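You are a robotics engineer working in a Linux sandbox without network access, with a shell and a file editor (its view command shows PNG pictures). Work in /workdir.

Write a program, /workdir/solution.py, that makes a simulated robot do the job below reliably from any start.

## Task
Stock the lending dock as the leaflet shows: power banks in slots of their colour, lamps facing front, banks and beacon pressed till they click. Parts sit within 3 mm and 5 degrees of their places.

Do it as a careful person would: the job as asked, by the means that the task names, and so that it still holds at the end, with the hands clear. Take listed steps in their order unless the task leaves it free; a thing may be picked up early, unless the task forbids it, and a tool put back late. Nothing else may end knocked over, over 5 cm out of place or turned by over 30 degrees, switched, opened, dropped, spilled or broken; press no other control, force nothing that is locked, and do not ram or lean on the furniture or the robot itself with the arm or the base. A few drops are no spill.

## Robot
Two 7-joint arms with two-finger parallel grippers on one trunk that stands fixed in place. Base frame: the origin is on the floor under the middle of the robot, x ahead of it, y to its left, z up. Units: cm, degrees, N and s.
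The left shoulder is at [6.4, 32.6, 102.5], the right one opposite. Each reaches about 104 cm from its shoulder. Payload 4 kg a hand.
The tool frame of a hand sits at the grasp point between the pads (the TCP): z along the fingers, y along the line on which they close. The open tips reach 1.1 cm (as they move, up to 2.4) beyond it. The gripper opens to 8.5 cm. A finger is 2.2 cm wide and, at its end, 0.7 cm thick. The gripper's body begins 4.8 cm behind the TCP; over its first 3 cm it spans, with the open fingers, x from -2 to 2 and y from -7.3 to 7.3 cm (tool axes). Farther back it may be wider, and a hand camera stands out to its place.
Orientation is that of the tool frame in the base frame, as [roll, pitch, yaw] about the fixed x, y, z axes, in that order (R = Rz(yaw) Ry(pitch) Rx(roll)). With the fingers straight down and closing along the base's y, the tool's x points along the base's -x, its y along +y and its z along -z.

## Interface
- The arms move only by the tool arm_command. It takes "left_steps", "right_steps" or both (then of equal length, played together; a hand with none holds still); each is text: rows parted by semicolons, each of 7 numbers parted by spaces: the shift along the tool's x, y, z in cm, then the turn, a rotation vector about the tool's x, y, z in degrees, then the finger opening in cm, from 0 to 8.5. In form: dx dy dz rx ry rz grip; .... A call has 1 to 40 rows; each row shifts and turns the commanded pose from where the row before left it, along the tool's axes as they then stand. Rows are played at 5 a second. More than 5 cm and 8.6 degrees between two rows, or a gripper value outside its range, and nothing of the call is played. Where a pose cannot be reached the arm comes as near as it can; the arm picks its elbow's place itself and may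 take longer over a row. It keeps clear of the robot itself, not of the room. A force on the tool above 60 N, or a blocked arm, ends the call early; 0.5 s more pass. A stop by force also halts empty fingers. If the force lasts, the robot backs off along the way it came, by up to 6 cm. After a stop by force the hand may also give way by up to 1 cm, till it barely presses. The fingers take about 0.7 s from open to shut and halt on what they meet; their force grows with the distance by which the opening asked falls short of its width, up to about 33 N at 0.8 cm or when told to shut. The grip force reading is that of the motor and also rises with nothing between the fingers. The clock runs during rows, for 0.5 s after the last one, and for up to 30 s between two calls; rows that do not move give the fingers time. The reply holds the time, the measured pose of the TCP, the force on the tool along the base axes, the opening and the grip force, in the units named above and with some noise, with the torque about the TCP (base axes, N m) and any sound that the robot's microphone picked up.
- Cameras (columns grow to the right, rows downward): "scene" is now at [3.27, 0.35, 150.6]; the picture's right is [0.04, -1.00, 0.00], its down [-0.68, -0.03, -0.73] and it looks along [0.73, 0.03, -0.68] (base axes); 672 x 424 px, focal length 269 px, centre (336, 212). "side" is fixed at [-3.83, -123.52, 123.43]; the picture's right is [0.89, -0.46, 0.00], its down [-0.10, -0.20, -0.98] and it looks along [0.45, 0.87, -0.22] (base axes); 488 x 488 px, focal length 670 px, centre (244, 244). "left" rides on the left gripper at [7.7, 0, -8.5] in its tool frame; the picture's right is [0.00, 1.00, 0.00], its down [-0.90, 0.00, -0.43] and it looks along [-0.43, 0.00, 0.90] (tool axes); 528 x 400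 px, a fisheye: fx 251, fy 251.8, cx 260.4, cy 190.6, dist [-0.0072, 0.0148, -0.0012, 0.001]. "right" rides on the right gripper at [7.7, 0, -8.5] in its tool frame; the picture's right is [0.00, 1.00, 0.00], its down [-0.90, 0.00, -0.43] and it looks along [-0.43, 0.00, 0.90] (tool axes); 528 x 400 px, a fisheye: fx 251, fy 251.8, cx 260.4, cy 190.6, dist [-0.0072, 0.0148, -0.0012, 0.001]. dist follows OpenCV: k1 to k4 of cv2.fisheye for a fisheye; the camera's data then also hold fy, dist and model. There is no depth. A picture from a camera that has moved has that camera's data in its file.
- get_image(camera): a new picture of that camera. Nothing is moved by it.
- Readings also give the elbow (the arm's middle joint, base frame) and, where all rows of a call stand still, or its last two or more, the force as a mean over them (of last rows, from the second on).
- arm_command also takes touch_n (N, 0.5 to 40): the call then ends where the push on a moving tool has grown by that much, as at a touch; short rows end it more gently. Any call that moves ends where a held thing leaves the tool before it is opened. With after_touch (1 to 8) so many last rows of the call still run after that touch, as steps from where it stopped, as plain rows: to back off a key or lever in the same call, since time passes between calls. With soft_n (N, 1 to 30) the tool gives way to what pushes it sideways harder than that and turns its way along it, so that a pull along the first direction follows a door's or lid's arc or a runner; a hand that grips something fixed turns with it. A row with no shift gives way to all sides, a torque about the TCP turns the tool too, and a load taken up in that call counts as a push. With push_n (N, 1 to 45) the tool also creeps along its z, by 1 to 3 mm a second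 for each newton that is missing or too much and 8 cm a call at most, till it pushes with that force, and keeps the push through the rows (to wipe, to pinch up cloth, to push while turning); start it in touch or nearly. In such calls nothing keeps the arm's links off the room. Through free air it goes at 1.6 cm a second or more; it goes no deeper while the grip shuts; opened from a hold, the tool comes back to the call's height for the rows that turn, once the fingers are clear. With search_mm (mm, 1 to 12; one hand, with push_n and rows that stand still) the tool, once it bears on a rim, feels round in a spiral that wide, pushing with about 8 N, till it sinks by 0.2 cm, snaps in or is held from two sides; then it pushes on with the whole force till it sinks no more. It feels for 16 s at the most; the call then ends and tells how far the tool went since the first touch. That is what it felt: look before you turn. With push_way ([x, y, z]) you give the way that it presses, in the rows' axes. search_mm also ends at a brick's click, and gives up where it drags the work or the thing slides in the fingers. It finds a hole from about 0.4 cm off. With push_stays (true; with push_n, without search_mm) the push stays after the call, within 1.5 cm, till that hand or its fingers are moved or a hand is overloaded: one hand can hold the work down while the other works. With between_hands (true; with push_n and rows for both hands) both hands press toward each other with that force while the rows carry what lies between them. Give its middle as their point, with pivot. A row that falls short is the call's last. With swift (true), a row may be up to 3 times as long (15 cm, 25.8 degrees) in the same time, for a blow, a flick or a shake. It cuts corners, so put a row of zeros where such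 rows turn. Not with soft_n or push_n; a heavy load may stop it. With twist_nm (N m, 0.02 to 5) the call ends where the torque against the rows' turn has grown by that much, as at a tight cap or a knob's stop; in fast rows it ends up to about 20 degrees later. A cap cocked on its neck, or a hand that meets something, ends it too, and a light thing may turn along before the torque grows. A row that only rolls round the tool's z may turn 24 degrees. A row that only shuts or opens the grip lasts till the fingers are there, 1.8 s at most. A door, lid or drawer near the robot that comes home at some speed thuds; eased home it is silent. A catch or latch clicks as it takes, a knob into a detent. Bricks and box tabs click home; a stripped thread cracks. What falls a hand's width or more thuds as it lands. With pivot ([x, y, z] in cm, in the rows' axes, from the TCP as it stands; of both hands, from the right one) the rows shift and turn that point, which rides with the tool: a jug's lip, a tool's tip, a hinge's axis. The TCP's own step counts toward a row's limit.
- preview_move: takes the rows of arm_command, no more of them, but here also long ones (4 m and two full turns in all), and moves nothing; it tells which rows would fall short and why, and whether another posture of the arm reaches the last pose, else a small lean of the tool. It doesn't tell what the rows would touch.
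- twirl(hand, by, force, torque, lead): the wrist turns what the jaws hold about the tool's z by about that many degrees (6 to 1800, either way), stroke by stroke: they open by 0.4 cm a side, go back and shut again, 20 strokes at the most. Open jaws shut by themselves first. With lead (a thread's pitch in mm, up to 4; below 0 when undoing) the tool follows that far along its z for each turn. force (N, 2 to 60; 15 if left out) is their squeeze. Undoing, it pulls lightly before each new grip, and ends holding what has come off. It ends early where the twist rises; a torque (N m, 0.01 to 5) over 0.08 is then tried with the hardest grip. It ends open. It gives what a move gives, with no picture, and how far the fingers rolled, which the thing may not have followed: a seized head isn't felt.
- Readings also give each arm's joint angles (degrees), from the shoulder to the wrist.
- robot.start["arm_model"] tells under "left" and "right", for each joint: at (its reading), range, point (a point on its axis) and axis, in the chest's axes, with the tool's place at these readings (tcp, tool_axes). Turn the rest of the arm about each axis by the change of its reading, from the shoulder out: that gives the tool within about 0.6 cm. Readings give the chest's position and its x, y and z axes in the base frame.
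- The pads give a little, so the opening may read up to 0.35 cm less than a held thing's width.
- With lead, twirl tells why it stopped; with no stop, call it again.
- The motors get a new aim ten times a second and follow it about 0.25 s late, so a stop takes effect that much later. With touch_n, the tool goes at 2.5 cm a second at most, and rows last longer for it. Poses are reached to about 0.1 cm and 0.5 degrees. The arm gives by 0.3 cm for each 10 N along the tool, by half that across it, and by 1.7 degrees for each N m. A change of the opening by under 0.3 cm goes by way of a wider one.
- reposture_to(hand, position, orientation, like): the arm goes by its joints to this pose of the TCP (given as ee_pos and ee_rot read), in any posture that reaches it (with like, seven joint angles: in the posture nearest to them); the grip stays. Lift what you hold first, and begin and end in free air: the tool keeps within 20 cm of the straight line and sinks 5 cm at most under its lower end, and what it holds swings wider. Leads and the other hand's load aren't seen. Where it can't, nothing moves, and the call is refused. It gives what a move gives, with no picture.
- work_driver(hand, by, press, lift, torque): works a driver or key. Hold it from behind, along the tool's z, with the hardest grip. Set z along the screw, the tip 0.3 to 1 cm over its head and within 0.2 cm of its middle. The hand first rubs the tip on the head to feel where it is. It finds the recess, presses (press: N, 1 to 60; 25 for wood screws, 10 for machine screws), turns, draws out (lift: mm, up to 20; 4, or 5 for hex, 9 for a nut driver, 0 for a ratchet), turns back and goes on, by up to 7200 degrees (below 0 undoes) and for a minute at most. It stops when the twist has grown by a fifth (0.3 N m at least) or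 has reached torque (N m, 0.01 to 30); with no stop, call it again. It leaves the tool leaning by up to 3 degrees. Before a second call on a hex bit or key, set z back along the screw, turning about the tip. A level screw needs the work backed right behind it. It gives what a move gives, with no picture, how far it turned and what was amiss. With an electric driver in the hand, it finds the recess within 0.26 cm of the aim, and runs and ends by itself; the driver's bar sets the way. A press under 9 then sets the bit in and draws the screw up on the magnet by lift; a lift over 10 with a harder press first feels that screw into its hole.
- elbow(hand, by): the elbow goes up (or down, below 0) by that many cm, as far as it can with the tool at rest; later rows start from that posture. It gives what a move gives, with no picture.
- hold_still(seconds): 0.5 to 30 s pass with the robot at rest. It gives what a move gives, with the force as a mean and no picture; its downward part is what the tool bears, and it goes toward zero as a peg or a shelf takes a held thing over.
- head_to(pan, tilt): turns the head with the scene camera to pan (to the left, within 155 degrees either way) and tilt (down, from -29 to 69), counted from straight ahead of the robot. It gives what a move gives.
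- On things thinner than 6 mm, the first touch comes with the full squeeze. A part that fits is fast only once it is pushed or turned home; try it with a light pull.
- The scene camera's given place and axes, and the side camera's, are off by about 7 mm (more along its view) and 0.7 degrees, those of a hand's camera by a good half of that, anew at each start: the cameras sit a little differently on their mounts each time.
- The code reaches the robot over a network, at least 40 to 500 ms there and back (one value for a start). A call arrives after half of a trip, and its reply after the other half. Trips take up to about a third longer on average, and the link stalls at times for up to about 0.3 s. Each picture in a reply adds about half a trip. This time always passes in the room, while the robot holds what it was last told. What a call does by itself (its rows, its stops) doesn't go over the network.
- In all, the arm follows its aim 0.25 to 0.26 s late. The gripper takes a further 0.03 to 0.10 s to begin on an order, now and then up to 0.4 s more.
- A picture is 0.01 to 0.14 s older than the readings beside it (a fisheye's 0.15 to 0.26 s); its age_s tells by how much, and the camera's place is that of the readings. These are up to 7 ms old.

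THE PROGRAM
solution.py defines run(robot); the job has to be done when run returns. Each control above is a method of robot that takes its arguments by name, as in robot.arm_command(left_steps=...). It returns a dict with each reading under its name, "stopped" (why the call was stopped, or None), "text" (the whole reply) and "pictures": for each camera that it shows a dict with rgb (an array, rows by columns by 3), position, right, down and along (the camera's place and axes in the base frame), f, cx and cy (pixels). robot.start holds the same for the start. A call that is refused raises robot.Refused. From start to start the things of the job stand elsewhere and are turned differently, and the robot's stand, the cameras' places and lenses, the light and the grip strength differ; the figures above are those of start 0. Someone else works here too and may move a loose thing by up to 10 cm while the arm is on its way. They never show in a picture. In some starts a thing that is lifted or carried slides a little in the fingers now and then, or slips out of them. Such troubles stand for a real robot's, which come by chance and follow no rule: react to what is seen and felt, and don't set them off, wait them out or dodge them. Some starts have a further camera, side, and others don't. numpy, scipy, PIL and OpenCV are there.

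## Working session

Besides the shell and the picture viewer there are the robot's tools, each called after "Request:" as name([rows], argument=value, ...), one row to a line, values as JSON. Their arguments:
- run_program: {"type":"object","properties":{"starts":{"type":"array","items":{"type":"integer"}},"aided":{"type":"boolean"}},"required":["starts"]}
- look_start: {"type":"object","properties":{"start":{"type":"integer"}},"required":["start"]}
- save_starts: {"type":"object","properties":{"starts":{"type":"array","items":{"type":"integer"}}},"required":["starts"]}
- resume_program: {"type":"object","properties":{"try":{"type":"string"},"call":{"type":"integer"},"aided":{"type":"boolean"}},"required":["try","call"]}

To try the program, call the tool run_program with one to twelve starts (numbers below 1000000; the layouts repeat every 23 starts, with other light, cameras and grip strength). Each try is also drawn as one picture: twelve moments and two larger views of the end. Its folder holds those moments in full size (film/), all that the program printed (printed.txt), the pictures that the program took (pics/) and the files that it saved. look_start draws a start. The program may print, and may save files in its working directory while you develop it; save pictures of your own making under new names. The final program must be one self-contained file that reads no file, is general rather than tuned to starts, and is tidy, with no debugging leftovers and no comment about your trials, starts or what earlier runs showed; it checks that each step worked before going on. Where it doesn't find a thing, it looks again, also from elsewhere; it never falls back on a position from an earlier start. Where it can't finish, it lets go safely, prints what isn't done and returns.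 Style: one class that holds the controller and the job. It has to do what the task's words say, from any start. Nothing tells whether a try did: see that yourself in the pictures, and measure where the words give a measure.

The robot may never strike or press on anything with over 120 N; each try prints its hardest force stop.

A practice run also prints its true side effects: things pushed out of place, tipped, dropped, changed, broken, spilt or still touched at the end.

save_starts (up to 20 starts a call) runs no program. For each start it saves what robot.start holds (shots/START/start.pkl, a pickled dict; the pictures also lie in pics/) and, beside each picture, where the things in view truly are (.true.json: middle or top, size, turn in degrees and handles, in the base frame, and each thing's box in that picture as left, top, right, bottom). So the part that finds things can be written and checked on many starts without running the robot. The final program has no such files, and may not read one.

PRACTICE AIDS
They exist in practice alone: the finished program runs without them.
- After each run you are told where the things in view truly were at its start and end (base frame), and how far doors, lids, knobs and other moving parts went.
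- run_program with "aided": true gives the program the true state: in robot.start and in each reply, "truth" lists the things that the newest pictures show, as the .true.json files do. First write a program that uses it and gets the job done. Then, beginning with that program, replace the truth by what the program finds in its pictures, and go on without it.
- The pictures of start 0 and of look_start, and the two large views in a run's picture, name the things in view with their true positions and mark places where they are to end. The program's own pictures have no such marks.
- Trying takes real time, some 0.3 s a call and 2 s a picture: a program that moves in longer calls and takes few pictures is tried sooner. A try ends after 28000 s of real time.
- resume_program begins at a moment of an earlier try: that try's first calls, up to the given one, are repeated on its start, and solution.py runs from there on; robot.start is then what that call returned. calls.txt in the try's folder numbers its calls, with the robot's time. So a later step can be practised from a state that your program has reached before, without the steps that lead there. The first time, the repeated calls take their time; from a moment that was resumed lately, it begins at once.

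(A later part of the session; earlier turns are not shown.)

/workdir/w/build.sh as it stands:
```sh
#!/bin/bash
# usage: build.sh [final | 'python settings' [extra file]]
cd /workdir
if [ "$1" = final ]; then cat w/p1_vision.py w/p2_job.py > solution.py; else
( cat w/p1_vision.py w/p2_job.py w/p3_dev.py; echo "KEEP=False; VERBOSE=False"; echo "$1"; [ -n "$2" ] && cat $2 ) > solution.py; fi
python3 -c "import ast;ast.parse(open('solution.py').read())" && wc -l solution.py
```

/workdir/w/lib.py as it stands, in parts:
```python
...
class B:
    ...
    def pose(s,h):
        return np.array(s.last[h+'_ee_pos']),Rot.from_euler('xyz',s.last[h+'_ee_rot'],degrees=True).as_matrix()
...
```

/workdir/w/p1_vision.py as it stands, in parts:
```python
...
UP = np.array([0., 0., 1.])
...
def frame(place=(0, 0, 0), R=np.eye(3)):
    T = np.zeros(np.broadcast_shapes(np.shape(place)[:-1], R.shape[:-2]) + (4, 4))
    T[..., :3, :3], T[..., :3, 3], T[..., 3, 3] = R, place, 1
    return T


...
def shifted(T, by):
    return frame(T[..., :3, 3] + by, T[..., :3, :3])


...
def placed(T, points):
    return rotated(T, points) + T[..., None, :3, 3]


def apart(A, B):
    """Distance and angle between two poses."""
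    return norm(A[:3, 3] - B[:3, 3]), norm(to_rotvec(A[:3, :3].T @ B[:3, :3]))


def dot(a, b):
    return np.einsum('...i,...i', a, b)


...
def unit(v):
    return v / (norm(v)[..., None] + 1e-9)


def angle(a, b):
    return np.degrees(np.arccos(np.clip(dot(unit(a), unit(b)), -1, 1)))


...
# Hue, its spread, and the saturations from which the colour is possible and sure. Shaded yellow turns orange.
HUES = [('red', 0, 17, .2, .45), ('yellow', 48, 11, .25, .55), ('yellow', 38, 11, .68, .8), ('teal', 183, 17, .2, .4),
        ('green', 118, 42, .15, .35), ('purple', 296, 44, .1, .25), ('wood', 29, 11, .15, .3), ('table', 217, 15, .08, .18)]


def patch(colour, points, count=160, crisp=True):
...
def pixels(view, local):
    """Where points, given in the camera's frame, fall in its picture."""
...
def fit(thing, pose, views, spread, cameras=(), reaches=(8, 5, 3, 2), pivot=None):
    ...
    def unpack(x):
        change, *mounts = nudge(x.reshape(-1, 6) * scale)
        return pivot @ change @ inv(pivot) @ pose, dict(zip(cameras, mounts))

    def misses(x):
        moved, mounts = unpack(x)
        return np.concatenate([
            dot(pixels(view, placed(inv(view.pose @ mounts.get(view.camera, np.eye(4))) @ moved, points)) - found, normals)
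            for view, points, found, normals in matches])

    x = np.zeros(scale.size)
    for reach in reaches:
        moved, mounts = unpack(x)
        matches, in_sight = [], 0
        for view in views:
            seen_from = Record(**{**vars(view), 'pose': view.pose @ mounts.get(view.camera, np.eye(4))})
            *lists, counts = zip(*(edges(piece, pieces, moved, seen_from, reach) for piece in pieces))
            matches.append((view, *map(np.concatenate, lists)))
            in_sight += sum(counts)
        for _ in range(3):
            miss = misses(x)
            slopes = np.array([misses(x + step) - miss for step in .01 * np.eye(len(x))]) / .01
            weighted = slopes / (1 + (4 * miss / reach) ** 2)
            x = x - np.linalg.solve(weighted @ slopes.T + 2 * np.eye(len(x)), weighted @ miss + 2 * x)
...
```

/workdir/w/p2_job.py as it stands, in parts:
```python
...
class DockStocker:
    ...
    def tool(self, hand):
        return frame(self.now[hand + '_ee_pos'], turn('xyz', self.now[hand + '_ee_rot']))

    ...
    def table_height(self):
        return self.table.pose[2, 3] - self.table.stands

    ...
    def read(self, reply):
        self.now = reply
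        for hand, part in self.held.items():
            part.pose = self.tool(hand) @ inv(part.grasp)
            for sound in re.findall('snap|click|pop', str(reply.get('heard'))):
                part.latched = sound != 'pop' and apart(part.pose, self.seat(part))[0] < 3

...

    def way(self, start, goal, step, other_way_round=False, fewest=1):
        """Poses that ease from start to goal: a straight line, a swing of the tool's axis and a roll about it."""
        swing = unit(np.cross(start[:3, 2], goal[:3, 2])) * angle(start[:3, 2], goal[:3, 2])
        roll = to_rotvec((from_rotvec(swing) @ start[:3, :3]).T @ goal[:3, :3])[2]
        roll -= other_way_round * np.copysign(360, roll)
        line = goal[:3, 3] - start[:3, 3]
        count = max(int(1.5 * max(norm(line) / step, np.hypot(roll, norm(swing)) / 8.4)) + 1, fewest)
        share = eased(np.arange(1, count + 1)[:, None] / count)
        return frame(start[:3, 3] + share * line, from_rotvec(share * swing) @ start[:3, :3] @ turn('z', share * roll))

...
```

```bash
cd /workdir; sed -n 330,760p w/p2_job.py
```

```text
    def find_leaflet(self, overview):
        """The leaflet stands behind the dock, in the way of the wrists; its foot shows against the table."""
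        beside_dock = shifted(self.dock.pose, (self.leaflet.stands - self.dock.stands) * UP)
        poses = beside_dock @ level_poses(np.mgrid[10:35:1.5, -21:22:2, -30:31:6])
        self.leaflet.pose = climb(self.leaflet, poses, self.staged([overview], self.leaflet), (.5, .5, 0, 0, 0, 2))

    def straighten(self, thing):
        """Of the poses that look alike, take the upright one that faces the robot; a beacon turns with its rack."""
        if thing.name == 'beacon':
            axis = thing.pose[:3, 2]
            racks = [rack.pose for rack in self.racks if rack.pose is not None] + [self.dock.pose]
            side = min(racks, key=lambda rack: apart(rack, thing.pose)[0])[:3, 1] if axis[2] > .95 else np.cross(UP, axis)
            back = unit(np.cross(side, axis))
            thing.pose = frame(thing.pose[:3, 3], np.transpose([back, np.cross(axis, back), axis]))
        elif thing.name == 'rack' or thing.holds:
            alike = thing.pose @ FLIPS[:2 if thing.name == 'sign' else 4]
            thing.pose = max(alike, key=lambda pose: pose[0, 0] + 2 * pose[2, 2])

    def tell_facing(self, part, views):
        """Add what staged views show of a bank's lamps and socket to what is known; true if that turns it round."""
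        if not part.marks:
            return False
        for view in views:
            pose = fit(part, part.pose, [view], (.15, .15, .15, .3, .3, .3), reaches=(3,))[0]
            part.facing += [marked(part, pose @ flip, view) for flip in FLIPS]
        best = part.facing.argmax()
        part.facing, part.pose = part.facing[np.arange(len(FLIPS)) ^ best], part.pose @ FLIPS[best]
        if part.grasp is not None:
            part.grasp = FLIPS[best] @ part.grasp
        return best > 0

    def take_stock(self, views):
        """Search for all loose things that have not been found yet or are not where they were.

        Those that are left in doubt are searched once more when it is known what hides them.
        """
        loose = self.racks + [part for part in self.parts if not part.seated]
        for thing in loose:
            if thing.pose is not None and self.agreement(thing, self.staged(views, thing)) < .25:
                thing.pose = None
        for thing in [thing for thing in loose if thing.pose is None and not self.search(thing, views)]:
            self.search(thing, views)

    def survey(self):
        """Find the dock, calibrate the cameras on its coloured frames, and find all the rest."""
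        for pan, tilt in ((0, 50), (25, 50), (-25, 50), (0, 35)):
            self.read(self.robot.head_to(pan=pan, tilt=tilt))
            overview = self.look('scene')
            self.search(self.dock, [overview])
            if self.dock.pose is not None:
                break
        else:
            raise RuntimeError('the dock is not to be seen')
        self.find_leaflet(overview)
        rough, views = self.dock.pose, []
        self.table.pose[:2, 3] = rough[:2, 3]
        for hand in HANDS:
            for y, side, distance, heading in TOUR:
                target = placed(rough, np.array([(-2, y * HANDS[hand], 3.5)]))[0]
                mirror = np.array([1, HANDS[hand], 1])
                views.append(self.look_at(hand, target, side * mirror, distance, heading * mirror))
            self.park(hand)
        staged = [with_scenery(view, [self.table], self.dock) for view in views]
        pose = climb(self.dock, rough[None], staged[::3], (1, 1, 0, 0, 0, 2))
        pose, mounts, share = fit(self.dock, pose, staged, (1, 1, .02, .01, .01, 2), tuple(HANDS), (10, 6, 3, 2))
        if share < .4:
            raise RuntimeError('the slots of the dock are not to be made out')
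        self.mounts = {**mounts, 'scene': inv(overview.pose) @ pose @ inv(rough) @ overview.pose}
        for view in (overview, *views):
            view.pose = view.pose @ self.mounts[view.camera]
        self.dock.pose, self.leaflet.pose = pose, pose @ inv(rough) @ self.leaflet.pose
        self.table.pose = shifted(pose, (self.table.stands - self.dock.stands) * UP)
        self.take_stock([overview, *views])
        for first, second in itertools.combinations(range(len(SEATS)), 2):
            one, other = self.parts[first], self.parts[second]
            if one.name == other.name and one.pose is not None and other.pose is not None:
                if (one.pose[1, 3] > other.pose[1, 3]) != (SEATS[first][1][1] > SEATS[second][1][1]):
                    self.parts[first], self.parts[second] = other, one

    def find_again(self, part):
        """Look for a part from the head, then close up where it seems to be or was last, then all round the dock."""
        spots = [] if part.pose is None else [part.pose[:3, 3]]
        spots += list(placed(self.dock.pose, np.array([(6, 20, 0), (6, -20, 0), (-20, 20, 0), (-20, -20, 0)])))
        overview = self.look('scene')
        self.search(part, [overview])
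        for _ in range(len(spots) + 2):
            if part.pose is None and not spots:
                break
            spot = spots.pop(0) if part.pose is None else part.pose[:3, 3]
            spot = np.append(spot[:2], min(spot[2], self.table_height() + 8))
            views = [overview, *self.look_round('left' if spot[1] > 0 else 'right', spot)]
            part.pose = None
            self.take_stock(views)
            if part.pose is not None and norm(part.pose[:2, 3] - spot[:2]) < 8:
                return
        part.pose = None

    def follow_dock(self, hand):
        """Look for the dock all round its place, with the head and this free hand."""
        before, seated = self.dock.pose, [part for part in self.parts if part.seated]
        self.park(OTHER[hand])
        views = [self.look('scene'), *self.look_round(hand, before[:3, 3])]
        poses = before @ level_poses(np.mgrid[-12:13:1.5, -12:13:1.5, -20:21:10])
        self.place_dock(climb(self.dock, poses, self.staged(views, self.dock, *seated), (.5, .5, 0, 0, 0, 3)))
        pose, _, share = fit(self.dock, self.dock.pose, self.staged(views[1:], self.dock), (.5, .5, .02, .01, .01, 1))
        self.place_dock(pose if share > .5 else before)

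    def confirm(self, part, views):
        """Refine a resting part's pose on staged close pictures; false if they don't show it there."""
        spread = (.5, .5, .1, .3, .3, 3) if part.pose[2, 2] > .995 else (.15, .15, .15, 1, 1, 1)
        pose, _, share = fit(part, part.pose, views, spread)
        if share > .5:
            part.pose = pose
        return share > .5

    def measure_hold(self, hand, views):
        """Measure how the part sits in the fingers; gives how far it has slid and the share of its outline found."""
        part, tool = self.held[hand], self.tool(hand)
        views, results = self.staged(views, part), []
        for sideways, down in [(0, 0), *itertools.product((0, -.8, .8), (0, .7, 1.4, 2.1, -.7))]:
            start = shifted(part.pose, tool[:3, 0] * sideways + tool[:3, 2] * down)
            spread = (.5, .1, .5, .1, 3, .1) if results else (.1, .1, .1, .1, .4, .1)
            pose, _, share = fit(part, start, views, spread, reaches=(10, 5, 3, 2) if results else (4, 2), pivot=tool)
            results.append((share - .06 * bool(results), pose))
            if share > .85:
                break
        share, pose = max(results, key=lambda result: result[0])
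        slid = apart(part.pose, pose)[0]
        if share > .3:
            part.pose, part.grasp = pose, inv(pose) @ tool
            self.tell_facing(part, views)
        return slid, share

    # ------------------------------------------------------------ choosing grasps

    def seat_poses(self, part):
        """The poses in which a part counts as seated, with a cost; the round beacon may be turned if need be."""
        turns = range(0, 360, 30) if part.name == 'beacon' else [0]
        return [(self.seat(part) @ frame(R=turn('z', by)), 40 * (by > 0) + 20 * (by % 90 > 0)) for by in turns]

    def reach_costs(self, hand, tools):
        return self.strain(hand, tools) + self.strain(hand, shifted(tools, 11 * UP)) + .5 * angle(tools[:, :3, 2], -UP)

    def access_costs(self, tools, widths, spare, things, least):
        """A cost for how narrowly the opened hand gets to these grasps and away from them."""
        shapes = {width: hand_boxes(width, spare) for width in set(widths)}
        boxes = np.array([shapes[width] for width in widths])
        gaps = [clearance(drawn_back(tools, distance), boxes, things) for distance in (0, 2, 4.5, HOVER)]
        return crowding(np.min(gaps, 0), least, least + .25)

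    def seating(self, hand, part, grasps, widths, costs, surcharge=lambda some: 0):
        """The cheapest of the grasps with which the hand can seat the part: total cost, index and the seat's pose."""
        things, options = self.things(part), []
        glance = angle(placed(grasps, HAND_CAMERA[None])[:, 0] + 5 * UP, UP)
        for seat, extra in self.seat_poses(part):
            tools = seat @ grasps
            quick = costs + extra + self.reach_costs(hand, tools) + .6 * np.maximum(0, 20 - glance)
            if not options or quick.min() < min(option[0] for option in options):
                options.append((*cheapest(quick, lambda some: surcharge(some) + self.access_costs(
                    tools[some], widths[some], RELEASE, things, .1)), seat))
        return min(options, key=lambda option: option[0])

    def passing_costs(self, giving, taking, width_given, width_taken):
        """A cost for how narrowly one hand's grasps, in the part's frame, leave room for the other hand's grasp."""
        shapes = {width: hand_boxes(width, SPARE) for width in {*width_given, width_taken}}
        boxes, taker = np.array([shapes[width] for width in width_given]), shapes[width_taken]
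        gaps = [clearance(backed_off(giving, one), boxes, [Record(pose=backed_off(taking, other), boxes=taker)])
                for one, other in ((0, 0), (0, 4), (0, 10), (4, 0), (10, 0))]
        return crowding(np.min(gaps, 0), 1, 3)

    def plan_pick(self, part):
        """The hand, grasp and width for picking a part up; none if no hand can get hold of it.

        Best is a grasp that also seats it, next one that lets the other hand take it, last any that gets it out.
        """
        grasps, widths, costs = grasps_of(part)
        tools, things, plans = part.pose @ grasps, self.things(part), []

        def access(some, least=.08):
            return self.access_costs(tools[some], widths[some], SPARE, things, least)

        picking = {hand: costs + self.reach_costs(hand, tools) - 10 * HANDS[hand] * np.tanh(part.pose[1, 3] / 30) + 10
                   for hand in HANDS}
        for hand in HANDS:
            plans.append((*self.seating(hand, part, grasps, widths, picking[hand], access)[:2], hand))
        for hand in HANDS if min(plans)[0] > PASSING else ():
            cost, taken, _ = self.seating(OTHER[hand], part, grasps, widths, costs)
            total = picking[hand] + cost + PASSING
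            plans.append((*cheapest(total, lambda some: access(some) + self.passing_costs(
                grasps[some], grasps[taken], widths[some], widths[taken])), hand))
        for hand in HANDS if min(plans)[0] >= IMPOSSIBLE else ():
            plans.append((*cheapest(picking[hand], lambda some: 3 * access(some, -.15)), hand))
        cost, best, hand = min(plans)
        return (hand, grasps[best], widths[best]) if cost < IMPOSSIBLE else None

    def plan_passing(self, giver, part):
        """The other hand's grasp and its width, and the part's pose in the air at which the two hands meet."""
        taker = OTHER[giver]
        grasps, widths, costs = grasps_of(part)
        cost, best, _ = self.seating(taker, part, grasps, widths, costs, lambda some: self.passing_costs(
            grasps[some], part.grasp, widths[some], part.width))
        places = [(self.dock.pose[0, 3] + x, y, self.table_height() + z) for x in (-18, -8) for y in (-8, 8) for z in (22, 30)]
        meetings = frame(np.array(places)[:, None], self.orientations[:4000]).reshape(-1, 4, 4)
        tools = {giver: meetings @ part.grasp, taker: meetings @ grasps[best]}
        costs = sum(self.strain(hand, tools[hand]) + self.strain(hand, backed_off(tools[hand], 12))
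                    + .3 * angle(tools[hand][:, :3, 2], np.array([.4, -HANDS[hand], -1])) for hand in HANDS)
        things = self.things(part)
        total, meeting = cheapest(costs, lambda some: sum(
            crowding(clearance(backed_off(tools[hand][some], back), hand_boxes(WIDE_OPEN), things), 3, 6)
            for hand in HANDS for back in (0, 12)))
        if cost + total >= IMPOSSIBLE:
            raise RuntimeError('the hands find no way to pass it')
        return grasps[best], widths[best], meetings[meeting]

    def pushes(self, part):
        """The free pushes for a part that lies on the table, each with a cost for how hard it is to pick up then."""
        grasps, widths, costs = grasps_of(part)
        tools, things = part.pose @ grasps, self.things(part, self.table)
        above_table = self.access_costs(tools, widths, SPARE, [self.table], .08) < IMPOSSIBLE
        some = np.flatnonzero(above_table & (tools[:, 2, 2] < -.7))
        some = some[::len(some) // 60 + 1]
        for heading, length in itertools.product(range(0, 360, 10), (5, 10, 16)):
            push = length * turn('z', heading)[:, 0]
            gaps = clearance(shifted(part.pose, np.linspace(0, push, 12)), part.boxes, things)
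            rubbing = max(0, min(gaps[0], .3) - gaps.min())
            if rubbing < 1:
                ends = shifted(tools[some], push)
                picking = costs[some] + np.minimum(*(self.reach_costs(hand, ends) for hand in HANDS))
                picking += self.access_costs(ends, widths[some], SPARE + .5, things, .5)
                yield picking.min(initial=IMPOSSIBLE) + 200 * rubbing + 20 * max(0, 7 - gaps[-1]), push

    def plan_shove(self, part):
        """The hand, its pose with the shut finger tips on the table behind a part, and the push."""
        things, body, plans = self.things(part, self.table), extent(part), [(IMPOSSIBLE,)]
        middle, turns = body.mean(0), self.orientations[self.orientations[:, 2, 2] < -.8]
        pushes = sorted(self.pushes(part), key=lambda push: push[0]) if body[:, 2].min() < self.table_height() + 1 else []
        for aside, (outlook, push), hand in itertools.product((0, -1, 1), pushes, HANDS):
            ahead = unit(push)
            tip = middle + aside * np.cross(UP, ahead) + (np.min((body - middle) @ ahead) - 1.8) * ahead
            tools = frame(np.append(tip[:2], self.table_height()) - finger_tip(0) * turns[:, :, 2], turns)
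            stations = [shifted(tools, by) for by in (*np.linspace(10 * UP, 0, 4), *np.linspace(0, push + ahead, 4)[1:])]
            costs = outlook + 40 * abs(aside) + self.reach_costs(hand, tools) + self.reach_costs(hand, stations[-1])
            if costs.min() < min(plans)[0]:
                cost, best = cheapest(costs, lambda some: crowding(np.min(
                    [clearance(station[some], hand_boxes(0), things) for station in stations], 0), .2, 1.5))
                plans.append((cost, len(plans), hand, tools[best], push + ahead))
        if min(plans)[0] >= IMPOSSIBLE:
            raise RuntimeError('no hand can get at it')
        return min(plans)[2:]

    # ------------------------------------------------------------ handling a part

    def shove(self, part):
        """Push a part that no hand can grasp to a better spot, with the finger tips just over the table."""
        hand, tool, push = self.plan_shove(part)
        self.park(OTHER[hand])
        self.fingers(hand, .2)
        self.travel(hand, shifted(tool, 10 * UP))
        if self.move(hand, shifted(tool, 2 * UP), 2, touch_n=4):
            self.move_up(hand, -2.5, .3, touch_n=3)
            self.move_up(hand, .2)
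            self.move(hand, shifted(self.tool(hand), push), 2, touch_n=8)
            self.move(hand, shifted(self.tool(hand), -unit(push)))
        self.move_up(hand, 10)

    def close_on(self, hand, part, grasp, width):
        """Bring the open fingers round the part, feeling for anything in the way, and shut them."""
        goal = part.pose @ grasp
        start = self.tool(hand)
        if self.move(hand, goal, 2, touch_n=6):
            self.settle(hand, goal, .1)
        elif apart(self.tool(hand), goal)[0] < .5:
            self.move(hand, shifted(self.tool(hand), .3 * unit(start[:3, 3] - goal[:3, 3])))
        else:
            self.move(hand, start)
            raise RuntimeError('the fingers met something on the way to it')
        self.fingers(hand, 0)
        if abs(self.now[hand + '_opening'] - width) > min(.6, .7 * width):
            self.fingers(hand, width + 2 * SPARE)
            self.move(hand, start)
            raise RuntimeError('the fingers did not get it')
        part.grasp, part.width, self.held = grasp, width, {hand: part}

    def pick(self, part, just_found):
        """Take a close look at the part from over the grasp, and grasp it; gives the hand."""
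        for _ in range(3):
            plan = self.plan_pick(part)
            if plan is None:
                self.shove(part)
                raise RuntimeError('it had to be pushed to where it can be grasped')
            hand, grasp, width = plan
            self.park(OTHER[hand])
            self.grip[hand] = min(WIDE_OPEN, width + 2 * SPARE)
            self.travel(hand, drawn_back(part.pose @ grasp, HOVER))
            views = self.staged([self.look(hand)], part)
            if not self.confirm(part, views) and not just_found:
                raise RuntimeError('it is not where it was')
            if not self.tell_facing(part, views):
                break
        else:
            raise RuntimeError('its front is not to be told from its back')
        self.move(hand, drawn_back(part.pose @ grasp, HOVER / 2 + 1))
        self.close_on(hand, part, grasp, width)
        return hand

    def pass_over(self, giver, part):
        taker = OTHER[giver]
        grasp, width, meeting = self.plan_passing(giver, part)
        self.park(taker)
        self.travel(giver, meeting @ part.grasp)
        self.grip[taker] = min(WIDE_OPEN, width + 2.5)
        self.travel(taker, backed_off(meeting @ grasp, 12))
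        self.move(taker, backed_off(meeting @ grasp, 8))
        self.measure_hold(giver, [self.look(hand) for hand in HANDS])
        if apart(part.pose, meeting)[1] > 45:
            self.move(taker, backed_off(meeting @ grasp, 12))
            return giver
        self.move(taker, backed_off(part.pose @ grasp, 6))
        given = part.width
        self.close_on(taker, part, grasp, width)
        self.fingers(giver, given + 2 * SPARE)
        self.move(giver, backed_off(self.tool(giver), 12))
        self.park(giver)
        return taker

    def line_up(self, hand, part, seat, thorough):
        """Hold the part over its seat, and measure it and the dock in the same pictures. Gives the seat's pose."""
        in_dock, spread = inv(self.dock.pose) @ seat, (.15, .15, .1, .01, .01, .2)
        for again in (False, True):
            if again:
                self.follow_dock(OTHER[hand])
            self.travel(hand, shifted(self.dock.pose @ in_dock, (self.depth(part) + 2.2) * UP) @ part.grasp)
            views = [self.look(hand)]
            pose, _, share = fit(self.dock, self.dock.pose, self.staged(views, self.dock), spread, reaches=(5, 3, 2))
            if share > .6:
                self.place_dock(pose)
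                break
        slid, share = self.measure_hold(hand, views) if part.marks and not thorough else (np.inf, 0)
        if slid > .3 or share < .6 or part.facing[0] < part.facing[1:].max() + 6:
            views.append(self.look_at(OTHER[hand], part.pose[:3, 3], (-1, .8 * HANDS[OTHER[hand]], .6), 27))
            self.read(self.robot.hold_still(seconds=.5))
            self.check_hold(hand)
            self.measure_hold(hand, [self.look(hand), views[1]])
        return self.dock.pose @ in_dock

    def insert(self, hand, part, seat):
        """Feel the part into its slot and press it home; false if that fails."""
        above = shifted(seat @ part.grasp, (self.depth(part) + .4) * UP)
        if not self.move(hand, above, 2, touch_n=5):
            return False
        self.settle(hand, above, .05)
        self.move_up(hand, -1.2, .4, touch_n=5)
        if self.height(part) > self.depth(part) - .4:
            down = (-self.tool(hand)[2, :3]).tolist()
            self.play(hand, [self.tool(hand)] * 2, push_n=10, search_mm=6, push_way=down)
        return self.press_home(hand, part)

    def press_home(self, hand, part):
        """Press a part that is in its slot till it clicks, the sign till it stands; failing that, draw it out."""
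        if self.height(part) < self.depth(part) - .4 and not part.latched:
            self.move_up(hand, -self.height(part) - 1.8, .7, touch_n=7 if part.name == 'sign' else 16)
        if part.latched or part.name == 'sign' and self.height(part) < .35:
            return True
        self.move_up(hand, self.depth(part) + 1.5 - self.height(part), 1, touch_n=20)
        return False

    def release(self, hand, spare):
        self.held.pop(hand, None)
        if self.grip[hand] == 0:
            self.fingers(hand, self.now[hand + '_opening'] + 2 * spare)
            self.move(hand, drawn_back(self.tool(hand), HOVER), 2)

    def set_down(self, hand):
        """Lower what the hand holds onto a free spot of the table."""
        part = self.held[hand]
        part.width = self.now[hand + '_opening']
        self.park(OTHER[hand])
        low = extent(part)[:, 2].min()
        spots = np.mgrid[-26:-10:4, -32:33:4, 0:1].reshape(3, -1).T + self.dock.pose[:3, 3] * (1, 1, 0)
        tools = frame(spots + (self.table_height() + 4 + self.tool(hand)[2, 3] - low) * UP, self.tool(hand)[:3, :3])
        gap = self.room(hand, tools, self.things(part, self.table) + self.limb(OTHER[hand]))
        self.travel(hand, tools[np.argmin(self.strain(hand, tools) + crowding(gap, 1, 8))])
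        self.move_up(hand, -8, 1, touch_n=4)

    def free_hands(self):
        """Put down whatever is held, and park both hands."""
        for hand in HANDS:
            if hand in self.held and self.now[hand + '_opening'] > .15:
                with contextlib.suppress(RuntimeError, self.robot.Refused):
                    self.set_down(hand)
            self.release(hand, SPARE)
        for hand in HANDS:
            self.park(hand)

    def carry(self, hand, part):
        """Lift a grasped part and put it into its seat; gives the hand that then holds it."""
        part.latched = False
        if not self.move_up(hand, 4, 1.5, touch_n=20):
            self.release(hand, RELEASE)
            raise RuntimeError('it does not come free')
        for attempt in range(5):
            cost, _, seat = self.seating(hand, part, part.grasp[None], np.array([part.width]), np.zeros(1))
            if cost > 2 * PASSING:
                hand = self.pass_over(hand, part)
                continue
            seat = self.line_up(hand, part, seat, attempt > 0)
            if apart(part.pose, seat)[1] < 30 and self.insert(hand, part, seat):
                return hand
        raise RuntimeError('it does not go into its seat')

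    def bring(self, part, just_found):
        """Take one part from where it is to its seat, and see that it stays there."""
        hand = self.pick(part, just_found)
        if not (self.is_in_seat(part) and self.press_home(hand, part)):
            hand = self.carry(hand, part)
        self.release(hand, RELEASE)
        part.pose, part.grasp = self.seat(part), None
        if not (self.confirm(part, self.staged([self.look(hand)], part)) and self.is_home(part)):
            raise RuntimeError('it is not to be seen in its seat')

    # ------------------------------------------------------------ the job

    def stock(self, part):
        """Seat a part, looking for it anew after each mishap."""
        for attempt in range(8):
            try:
                if attempt or part.pose is None:
                    self.free_hands()
                    self.find_again(part)
                if part.pose is None:
                    raise RuntimeError('it is not to be seen')
```

```bash
cd /workdir; sed -n 760,790p w/p2_job.py; cat w/p3_dev.py; cat w/brief.py; awk 'length>120 {print FILENAME": "FNR": "$0}' w/p1_vision.py w/p2_job.py
```

```text
                    raise RuntimeError('it is not to be seen')
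                if not self.is_home(part):
                    self.bring(part, attempt > 0)
                part.pose, part.seated = self.seat(part), True
                return
            except (RuntimeError, self.robot.Refused) as mishap:
                print(f'{part.name}: {mishap}')

    def run(self):
        try:
            for hand in HANDS:
                self.unwind(hand)
                self.park(hand)
            self.survey()
            for part in self.parts:
                self.stock(part)
        except (RuntimeError, self.robot.Refused) as mishap:
            print(f'Stopped: {mishap}')
        with contextlib.suppress(RuntimeError, self.robot.Refused):
            self.free_hands()
        undone = [part.name for part in self.parts if not part.seated]
        print('Not in the dock: ' + ', '.join(undone) if undone else 'The dock is stocked.')


def run(robot):
    DockStocker(robot).run()


# ================================================================ DEVELOPMENT ONLY
import pickle, time, traceback
np.set_printoptions(suppress=True, linewidth=220, precision=2)
_LOG = open('log.txt', 'w')
_TN = {'sign': 'dock sign', 'beacon': 'ready beacon', 'dock': 'lending dock'}
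_print = print
def log(*a): _LOG.write(' '.join(map(str, a)) + '\n'); _LOG.flush()
def print(*a): log('PRINT', *a); _print(*a)
def P6(T): return None if T is None else np.round([*T[:3, 3], *to_rotvec(T[:3, :3])], 2)
def _state(j):
    th = [j.table, j.dock, j.leaflet, *j.racks, *j.parts]
    return dict(mounts=j.mounts, whites=j.whites, grip=j.grip, held={h: [q is p for q in j.parts].index(True) for h, p in j.held.items()},
                things=[{k: v for k, v in vars(t).items() if k in ('pose', 'facing', 'grasp', 'width', 'seated')} for t in th])
class Spy:
    def __init__(s, r): s.r = r; s.start = r.start; s.Refused = r.Refused; s.n = 0; s.truth = []; s.job = None; s.calls = 0
    def __getattr__(s, name):
        def call(**kw):
            s.calls += 1
            try: r = getattr(s.r, name)(**kw)
            except s.Refused as e: log('   REFUSED', name, e); raise
            if name == 'get_image':
                s.n += 1; s.truth = r.get('truth', [])
                if KEEP: pickle.dump((r, s.job.now, _state(s.job)), open(f'shot_{s.n:03d}.pkl', 'wb'))
                log(f'   pic {s.n} call {s.calls}', kw['camera'])
            elif name == 'preview_move':
                if any('short' in k for k in r): log('   PREVIEW', r['text'][:400])
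            else:
                odd = [l[:90] for l in r['text'].split('\n') if not l.startswith(('left_', 'right_', 'chest', 'head ', 'clock', 'stops so', 'hardest press', 'left joints', 'right joints'))]
                h = kw.get('hand') or ('left' if 'left_steps' in kw else 'right')
                if 'left_elbow' in r and s.job and s.job.dock.pose is not None and r['left_elbow'][1] - s.job.table.pose[1, 3] > 66: log('DROPP elbow out', r['left_elbow'], s.job.table.pose[1, 3])
                if odd: log('   !', s.calls, r['clock'], h, odd, r[h + '_ee_pos'], r[h + '_wrist_force'], r[h + '_opening'])
            return r
        return call
def _err(job, part):
    c = [t for t in job.robot.truth if _TN.get(part.name, part.name + ' power') in t['name']]
    if not c or part.pose is None: return ''
    t = min(c, key=lambda t: norm(t['centre'] - part.pose[:3, 3]))
    return f"err {np.round(part.pose[:3, 3] - t['centre'], 2)} yaw {wrap(np.degrees(np.arctan2(-part.pose[0, 1], part.pose[1, 1])) - t['yaw'] - 90):.1f} tilt {angle(part.pose[:3, 2], UP):.1f}/{t['tilt']}"
def _wrap(name, after):
    f = getattr(DockStocker, name)
    def g(self, *a, **k):
        t = time.process_time(); r = f(self, *a, **k); m = after(self, r, *a)
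        if m is not None: log(f"{self.now['clock']:6.1f} {name}({time.process_time() - t:.1f}s)", m)
        return r
    setattr(DockStocker, name, g)
_fit = fit
def fit(*a, **k):
    r = _fit(*a, **k); fit.share = round(r[2], 2); return r
_support = support
def support(t, poses, *a):
    r = _support(t, poses, *a)
    if len(poses) == 1: support.seen.append((round(r[0][0] / max(r[1][0], 1), 2), getattr(fit, 'share', 0)))
    return r
support.seen = []
def _seen():
    o = ' '.join(f'{a}/{b}' for a, b in support.seen[-2:]); support.seen = []; return o
_wrap('search', lambda s, r, t, v: f'{t.name} {P6(t.pose)} {np.round(t.facing)} {_err(s, t)} [{_seen()}]')
_wrap('survey', lambda s, r: f"dock {P6(s.dock.pose)} mounts {' '.join(str(P6(m)) for m in s.mounts.values())}")
_wrap('plan_pick', lambda s, r, p: f'{p.name} {r[0]} at {r[1][:3, 3]} z {r[1][:3, 2]} cam {r[1][:3, 0]} w {r[2]}' if r else 'NO GRASP')
_wrap('plan_shove', lambda s, r, p: f'SHOVE {p.name} {r[0]} at {r[1][:3, 3]} z {r[1][:3, 2]} push {r[2]}')
_wrap('plan_passing', lambda s, r, h, p: f'at {r[0][:3, 3]} z {r[0][:3, 2]} cam {r[0][:3, 0]} w {r[1]} meet {P6(r[2])}')
_wrap('confirm', lambda s, r, p, v: f'{p.name} {r} {fit.share} {np.round(p.facing)} {_err(s, p)}')
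_wrap('measure_hold', lambda s, r, h, v: f'{len(v)} views slid {r[0]:.2f} share {r[1]:.2f} G {s.held[h].grasp[:3, 3]} {np.round(s.held[h].facing)} {_err(s, s.held[h])}')
_wrap('follow_dock', lambda s, r, h: f'DROPP FOLLOW {fit.share} {P6(s.dock.pose)} true {[(t["centre"], t["yaw"]) for t in s.robot.truth if "lending" in t["name"]]}')
_wrap('route', lambda s, r, h, g: f'DROPP NO ROUTE {h} from {P6(s.tool(h))} to {P6(g)}' if r is None else (lambda gap: f'DROPP tight route {h} {gap:.2f}' if gap < .6 else None)(s.room(h, r, s.obstacles(h)).min()))
_wrap('line_up', lambda s, r, h, p, *a: f'dock {P6(s.dock.pose)}')
_wrap('insert', lambda s, r, h, p, seat: f"{r} click {p.latched} off {np.round(p.pose[:3, 3] - seat[:3, 3], 2)} F {s.now[h + '_wrist_force']}")
_wrap('unwind', lambda s, r, h: f"{h} {s.now[h + '_joint angles']}")
_wrap('travel', lambda s, r, h, g: f"{h} {np.round(g[:3, 3])} z {g[:3, 2]} j {np.round(s.now[h + '_joint angles']).astype(int)} off {np.round(apart(s.tool(h), g), 1)}" if VERBOSE else None)
def run(robot):
    spy = Spy(robot); job = spy.job = DockStocker(spy)
    try: job.run()
    except Exception: log(traceback.format_exc()); raise
    log('END', job.now['clock'], 'cpu', time.process_time())
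# only the unusual lines of logs
import sys,re,glob,numpy as np
for run in sys.argv[1:]:
  for d in sorted(glob.glob(f'/workdir/runs/{run}*')):
    print('==',d.split('/')[-1]); pic=0
    for l in open(d+'/log.txt'):
        l=l.rstrip(); m=re.match(r'\s+pic (\d+)',l)
        if m: pic=m[1]; continue
        e=re.search(r'err \[([^\]]*)\]',l); err=np.abs(np.array(e[1].split(),float)).max() if e else 0
        odd=err>.33 or re.search('PRINT|END|REFUSED|PREVIEW|DROPP|Trace|Error|plan_passing|first touch|blocked|thud|False',l) and 'True click False' not in l
        if 'insert' in l and 'True click False' in l: odd=abs(float(re.search(r'off \[([^\]]*)\]',l)[1].split()[2]))>.25
        m=re.search(r'slid ([\d.]+) share ([\d.]+)',l)
        if m and (float(m[1])>.3 or float(m[2])<.65): odd=True
        m=re.search(r'confirm\S* \w+ True ([\d.]+)',l)
        if m and float(m[1])<.6: odd=True
        m=re.search(r'search\(([\d.]+)s',l)
        if m and float(m[1])>9: odd=True
        if 'unwind' in l and float(l.split()[0])>30: odd=True
        if l.startswith('   !') and not re.search('heard: snap|changed by as much',l): odd=True
        if odd: print(f'[{pic}]',re.sub(r'\s+',' ',l)[:190])
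w/p1_vision.py: 143:         ('green', 118, 42, .15, .35), ('purple', 296, 44, .1, .25), ('wood', 29, 11, .15, .3), ('table', 217, 15, .08, .18)]
w/p1_vision.py: 194:         holds = [(0, .6, [(0, y, z) for y in (-4.8, -2.4, 0, 2.4, 4.8)], cost) for z, cost in ((3.5, 0), (1, 15), (-1.5, 15))]
w/p1_vision.py: 466:             dot(pixels(view, placed(inv(view.pose @ mounts.get(view.camera, np.eye(4))) @ moved, points)) - found, normals)
w/p2_job.py: 198:         ways = [np.array([start, *self.way(start, goal, step, other_way_round, 8)]) for other_way_round in (False, True)]
w/p2_job.py: 264:         costs += .1 * angle(turns[:, :, 0], self.tool(hand)[:3, 0]) if heading is None else .4 * angle(turns[:, :, 0], heading)
w/p2_job.py: 341:             side = min(racks, key=lambda rack: apart(rack, thing.pose)[0])[:3, 1] if axis[2] > .95 else np.cross(UP, axis)
w/p2_job.py: 531:         places = [(self.dock.pose[0, 3] + x, y, self.table_height() + z) for x in (-18, -8) for y in (-8, 8) for z in (22, 30)]
w/p2_job.py: 565:         pushes = sorted(self.pushes(part), key=lambda push: push[0]) if body[:, 2].min() < self.table_height() + 1 else []
w/p2_job.py: 570:             stations = [shifted(tools, by) for by in (*np.linspace(10 * UP, 0, 4), *np.linspace(0, push + ahead, 4)[1:])]
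```

```bash
cd /workdir; python3 - <<'EOF'
def sub(path, pairs):
    s = open(path).read()
    for a, b in pairs:
        assert s.count(a) == 1, (s.count(a), a)
        s = s.replace(a, b)
    open(path, 'w').write(s)

sub('w/p1_vision.py', [
("""HUES = [('red', 0, 17, .2, .45), ('yellow', 48, 11, .25, .55), ('yellow', 38, 11, .68, .8), ('teal', 183, 17, .2, .4),
        ('green', 118, 42, .15, .35), ('purple', 296, 44, .1, .25), ('wood', 29, 11, .15, .3), ('table', 217, 15, .08, .18)]
""",
"""HUES = [('red', 0, 17, .2, .45), ('yellow', 48, 11, .25, .55), ('yellow', 38, 11, .68, .8),
        ('teal', 183, 17, .2, .4), ('green', 118, 42, .15, .35), ('purple', 296, 44, .1, .25),
        ('wood', 29, 11, .15, .3), ('table', 217, 15, .08, .18)]
"""),
("""        holds = [(0, .6, [(0, y, z) for y in (-4.8, -2.4, 0, 2.4, 4.8)], cost) for z, cost in ((3.5, 0), (1, 15), (-1.5, 15))]
""",
"""        holds = [(0, .6, [(0, y, z) for y in (-4.8, -2.4, 0, 2.4, 4.8)], cost)
                 for z, cost in ((3.5, 0), (1, 15), (-1.5, 15))]
"""),
("""    def misses(x):
        moved, mounts = unpack(x)
        return np.concatenate([
            dot(pixels(view, placed(inv(view.pose @ mounts.get(view.camera, np.eye(4))) @ moved, points)) - found, normals)
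            for view, points, found, normals in matches])
""",
"""    def eye(view, mounts):
        return view.pose @ mounts.get(view.camera, np.eye(4))

    def misses(x):
        moved, mounts = unpack(x)
        return np.concatenate([dot(pixels(view, placed(inv(eye(view, mounts)) @ moved, points)) - found, normals)
                               for view, points, found, normals in matches])
"""),
("""'pose': view.pose @ mounts.get(view.camera, np.eye(4))})""", """'pose': eye(view, mounts)})"""),
])
sub('w/p2_job.py', [
("""        ways = [np.array([start, *self.way(start, goal, step, other_way_round, 8)]) for other_way_round in (False, True)]
""",
"""        ways = [np.array([start, *self.way(start, goal, step, long_roll, 8)]) for long_roll in (False, True)]
"""),
("def way(self, start, goal, step, other_way_round=False, fewest=1):", "def way(self, start, goal, step, long_roll=False, fewest=1):"),
("roll -= other_way_round * np.copysign(360, roll)", "roll -= long_roll * np.copysign(360, roll)"),
("""        costs += .1 * angle(turns[:, :, 0], self.tool(hand)[:3, 0]) if heading is None else .4 * angle(turns[:, :, 0], heading)
""",
"""        weight, heading = (.1, self.tool(hand)[:3, 0]) if heading is None else (.4, heading)
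        costs += weight * angle(turns[:, :, 0], heading)
"""),
("""            side = min(racks, key=lambda rack: apart(rack, thing.pose)[0])[:3, 1] if axis[2] > .95 else np.cross(UP, axis)
            back = unit(np.cross(side, axis))
""",
"""            nearest = min(racks, key=lambda rack: apart(rack, thing.pose)[0])
            back = unit(np.cross(nearest[:3, 1] if axis[2] > .95 else np.cross(UP, axis), axis))
"""),
("""        places = [(self.dock.pose[0, 3] + x, y, self.table_height() + z) for x in (-18, -8) for y in (-8, 8) for z in (22, 30)]
        meetings = frame(np.array(places)[:, None], self.orientations[:4000]).reshape(-1, 4, 4)
""",
"""        places = np.mgrid[-18:-7:10, -8:9:16, 22:31:8].reshape(3, -1).T + (self.dock.pose[0, 3], 0, self.table_height())
        meetings = frame(places[:, None], self.orientations[:4000]).reshape(-1, 4, 4)
"""),
("""        pushes = sorted(self.pushes(part), key=lambda push: push[0]) if body[:, 2].min() < self.table_height() + 1 else []
""",
"""        on_table = body[:, 2].min() < self.table_height() + 1
        pushes = sorted(self.pushes(part), key=lambda push: push[0]) if on_table else []
"""),
("""            stations = [shifted(tools, by) for by in (*np.linspace(10 * UP, 0, 4), *np.linspace(0, push + ahead, 4)[1:])]
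""",
"""            shifts = [*np.linspace(10 * UP, 0, 4), *np.linspace(0, push + ahead, 4)[1:]]
            stations = [shifted(tools, by) for by in shifts]
"""),
])
EOF
awk 'length>120 {print FILENAME": "FNR": "$0}' w/p1_vision.py w/p2_job.py; w/build.sh "KEEP=True; VERBOSE=False"; python3 -m pyflakes solution.py 2>&1 | head; df -h /workdir | tail -1
```

```text
1371 solution.py
python3.13: No module named pyflakes
/dev/vda        252G  5.3G   76G   7% /
```

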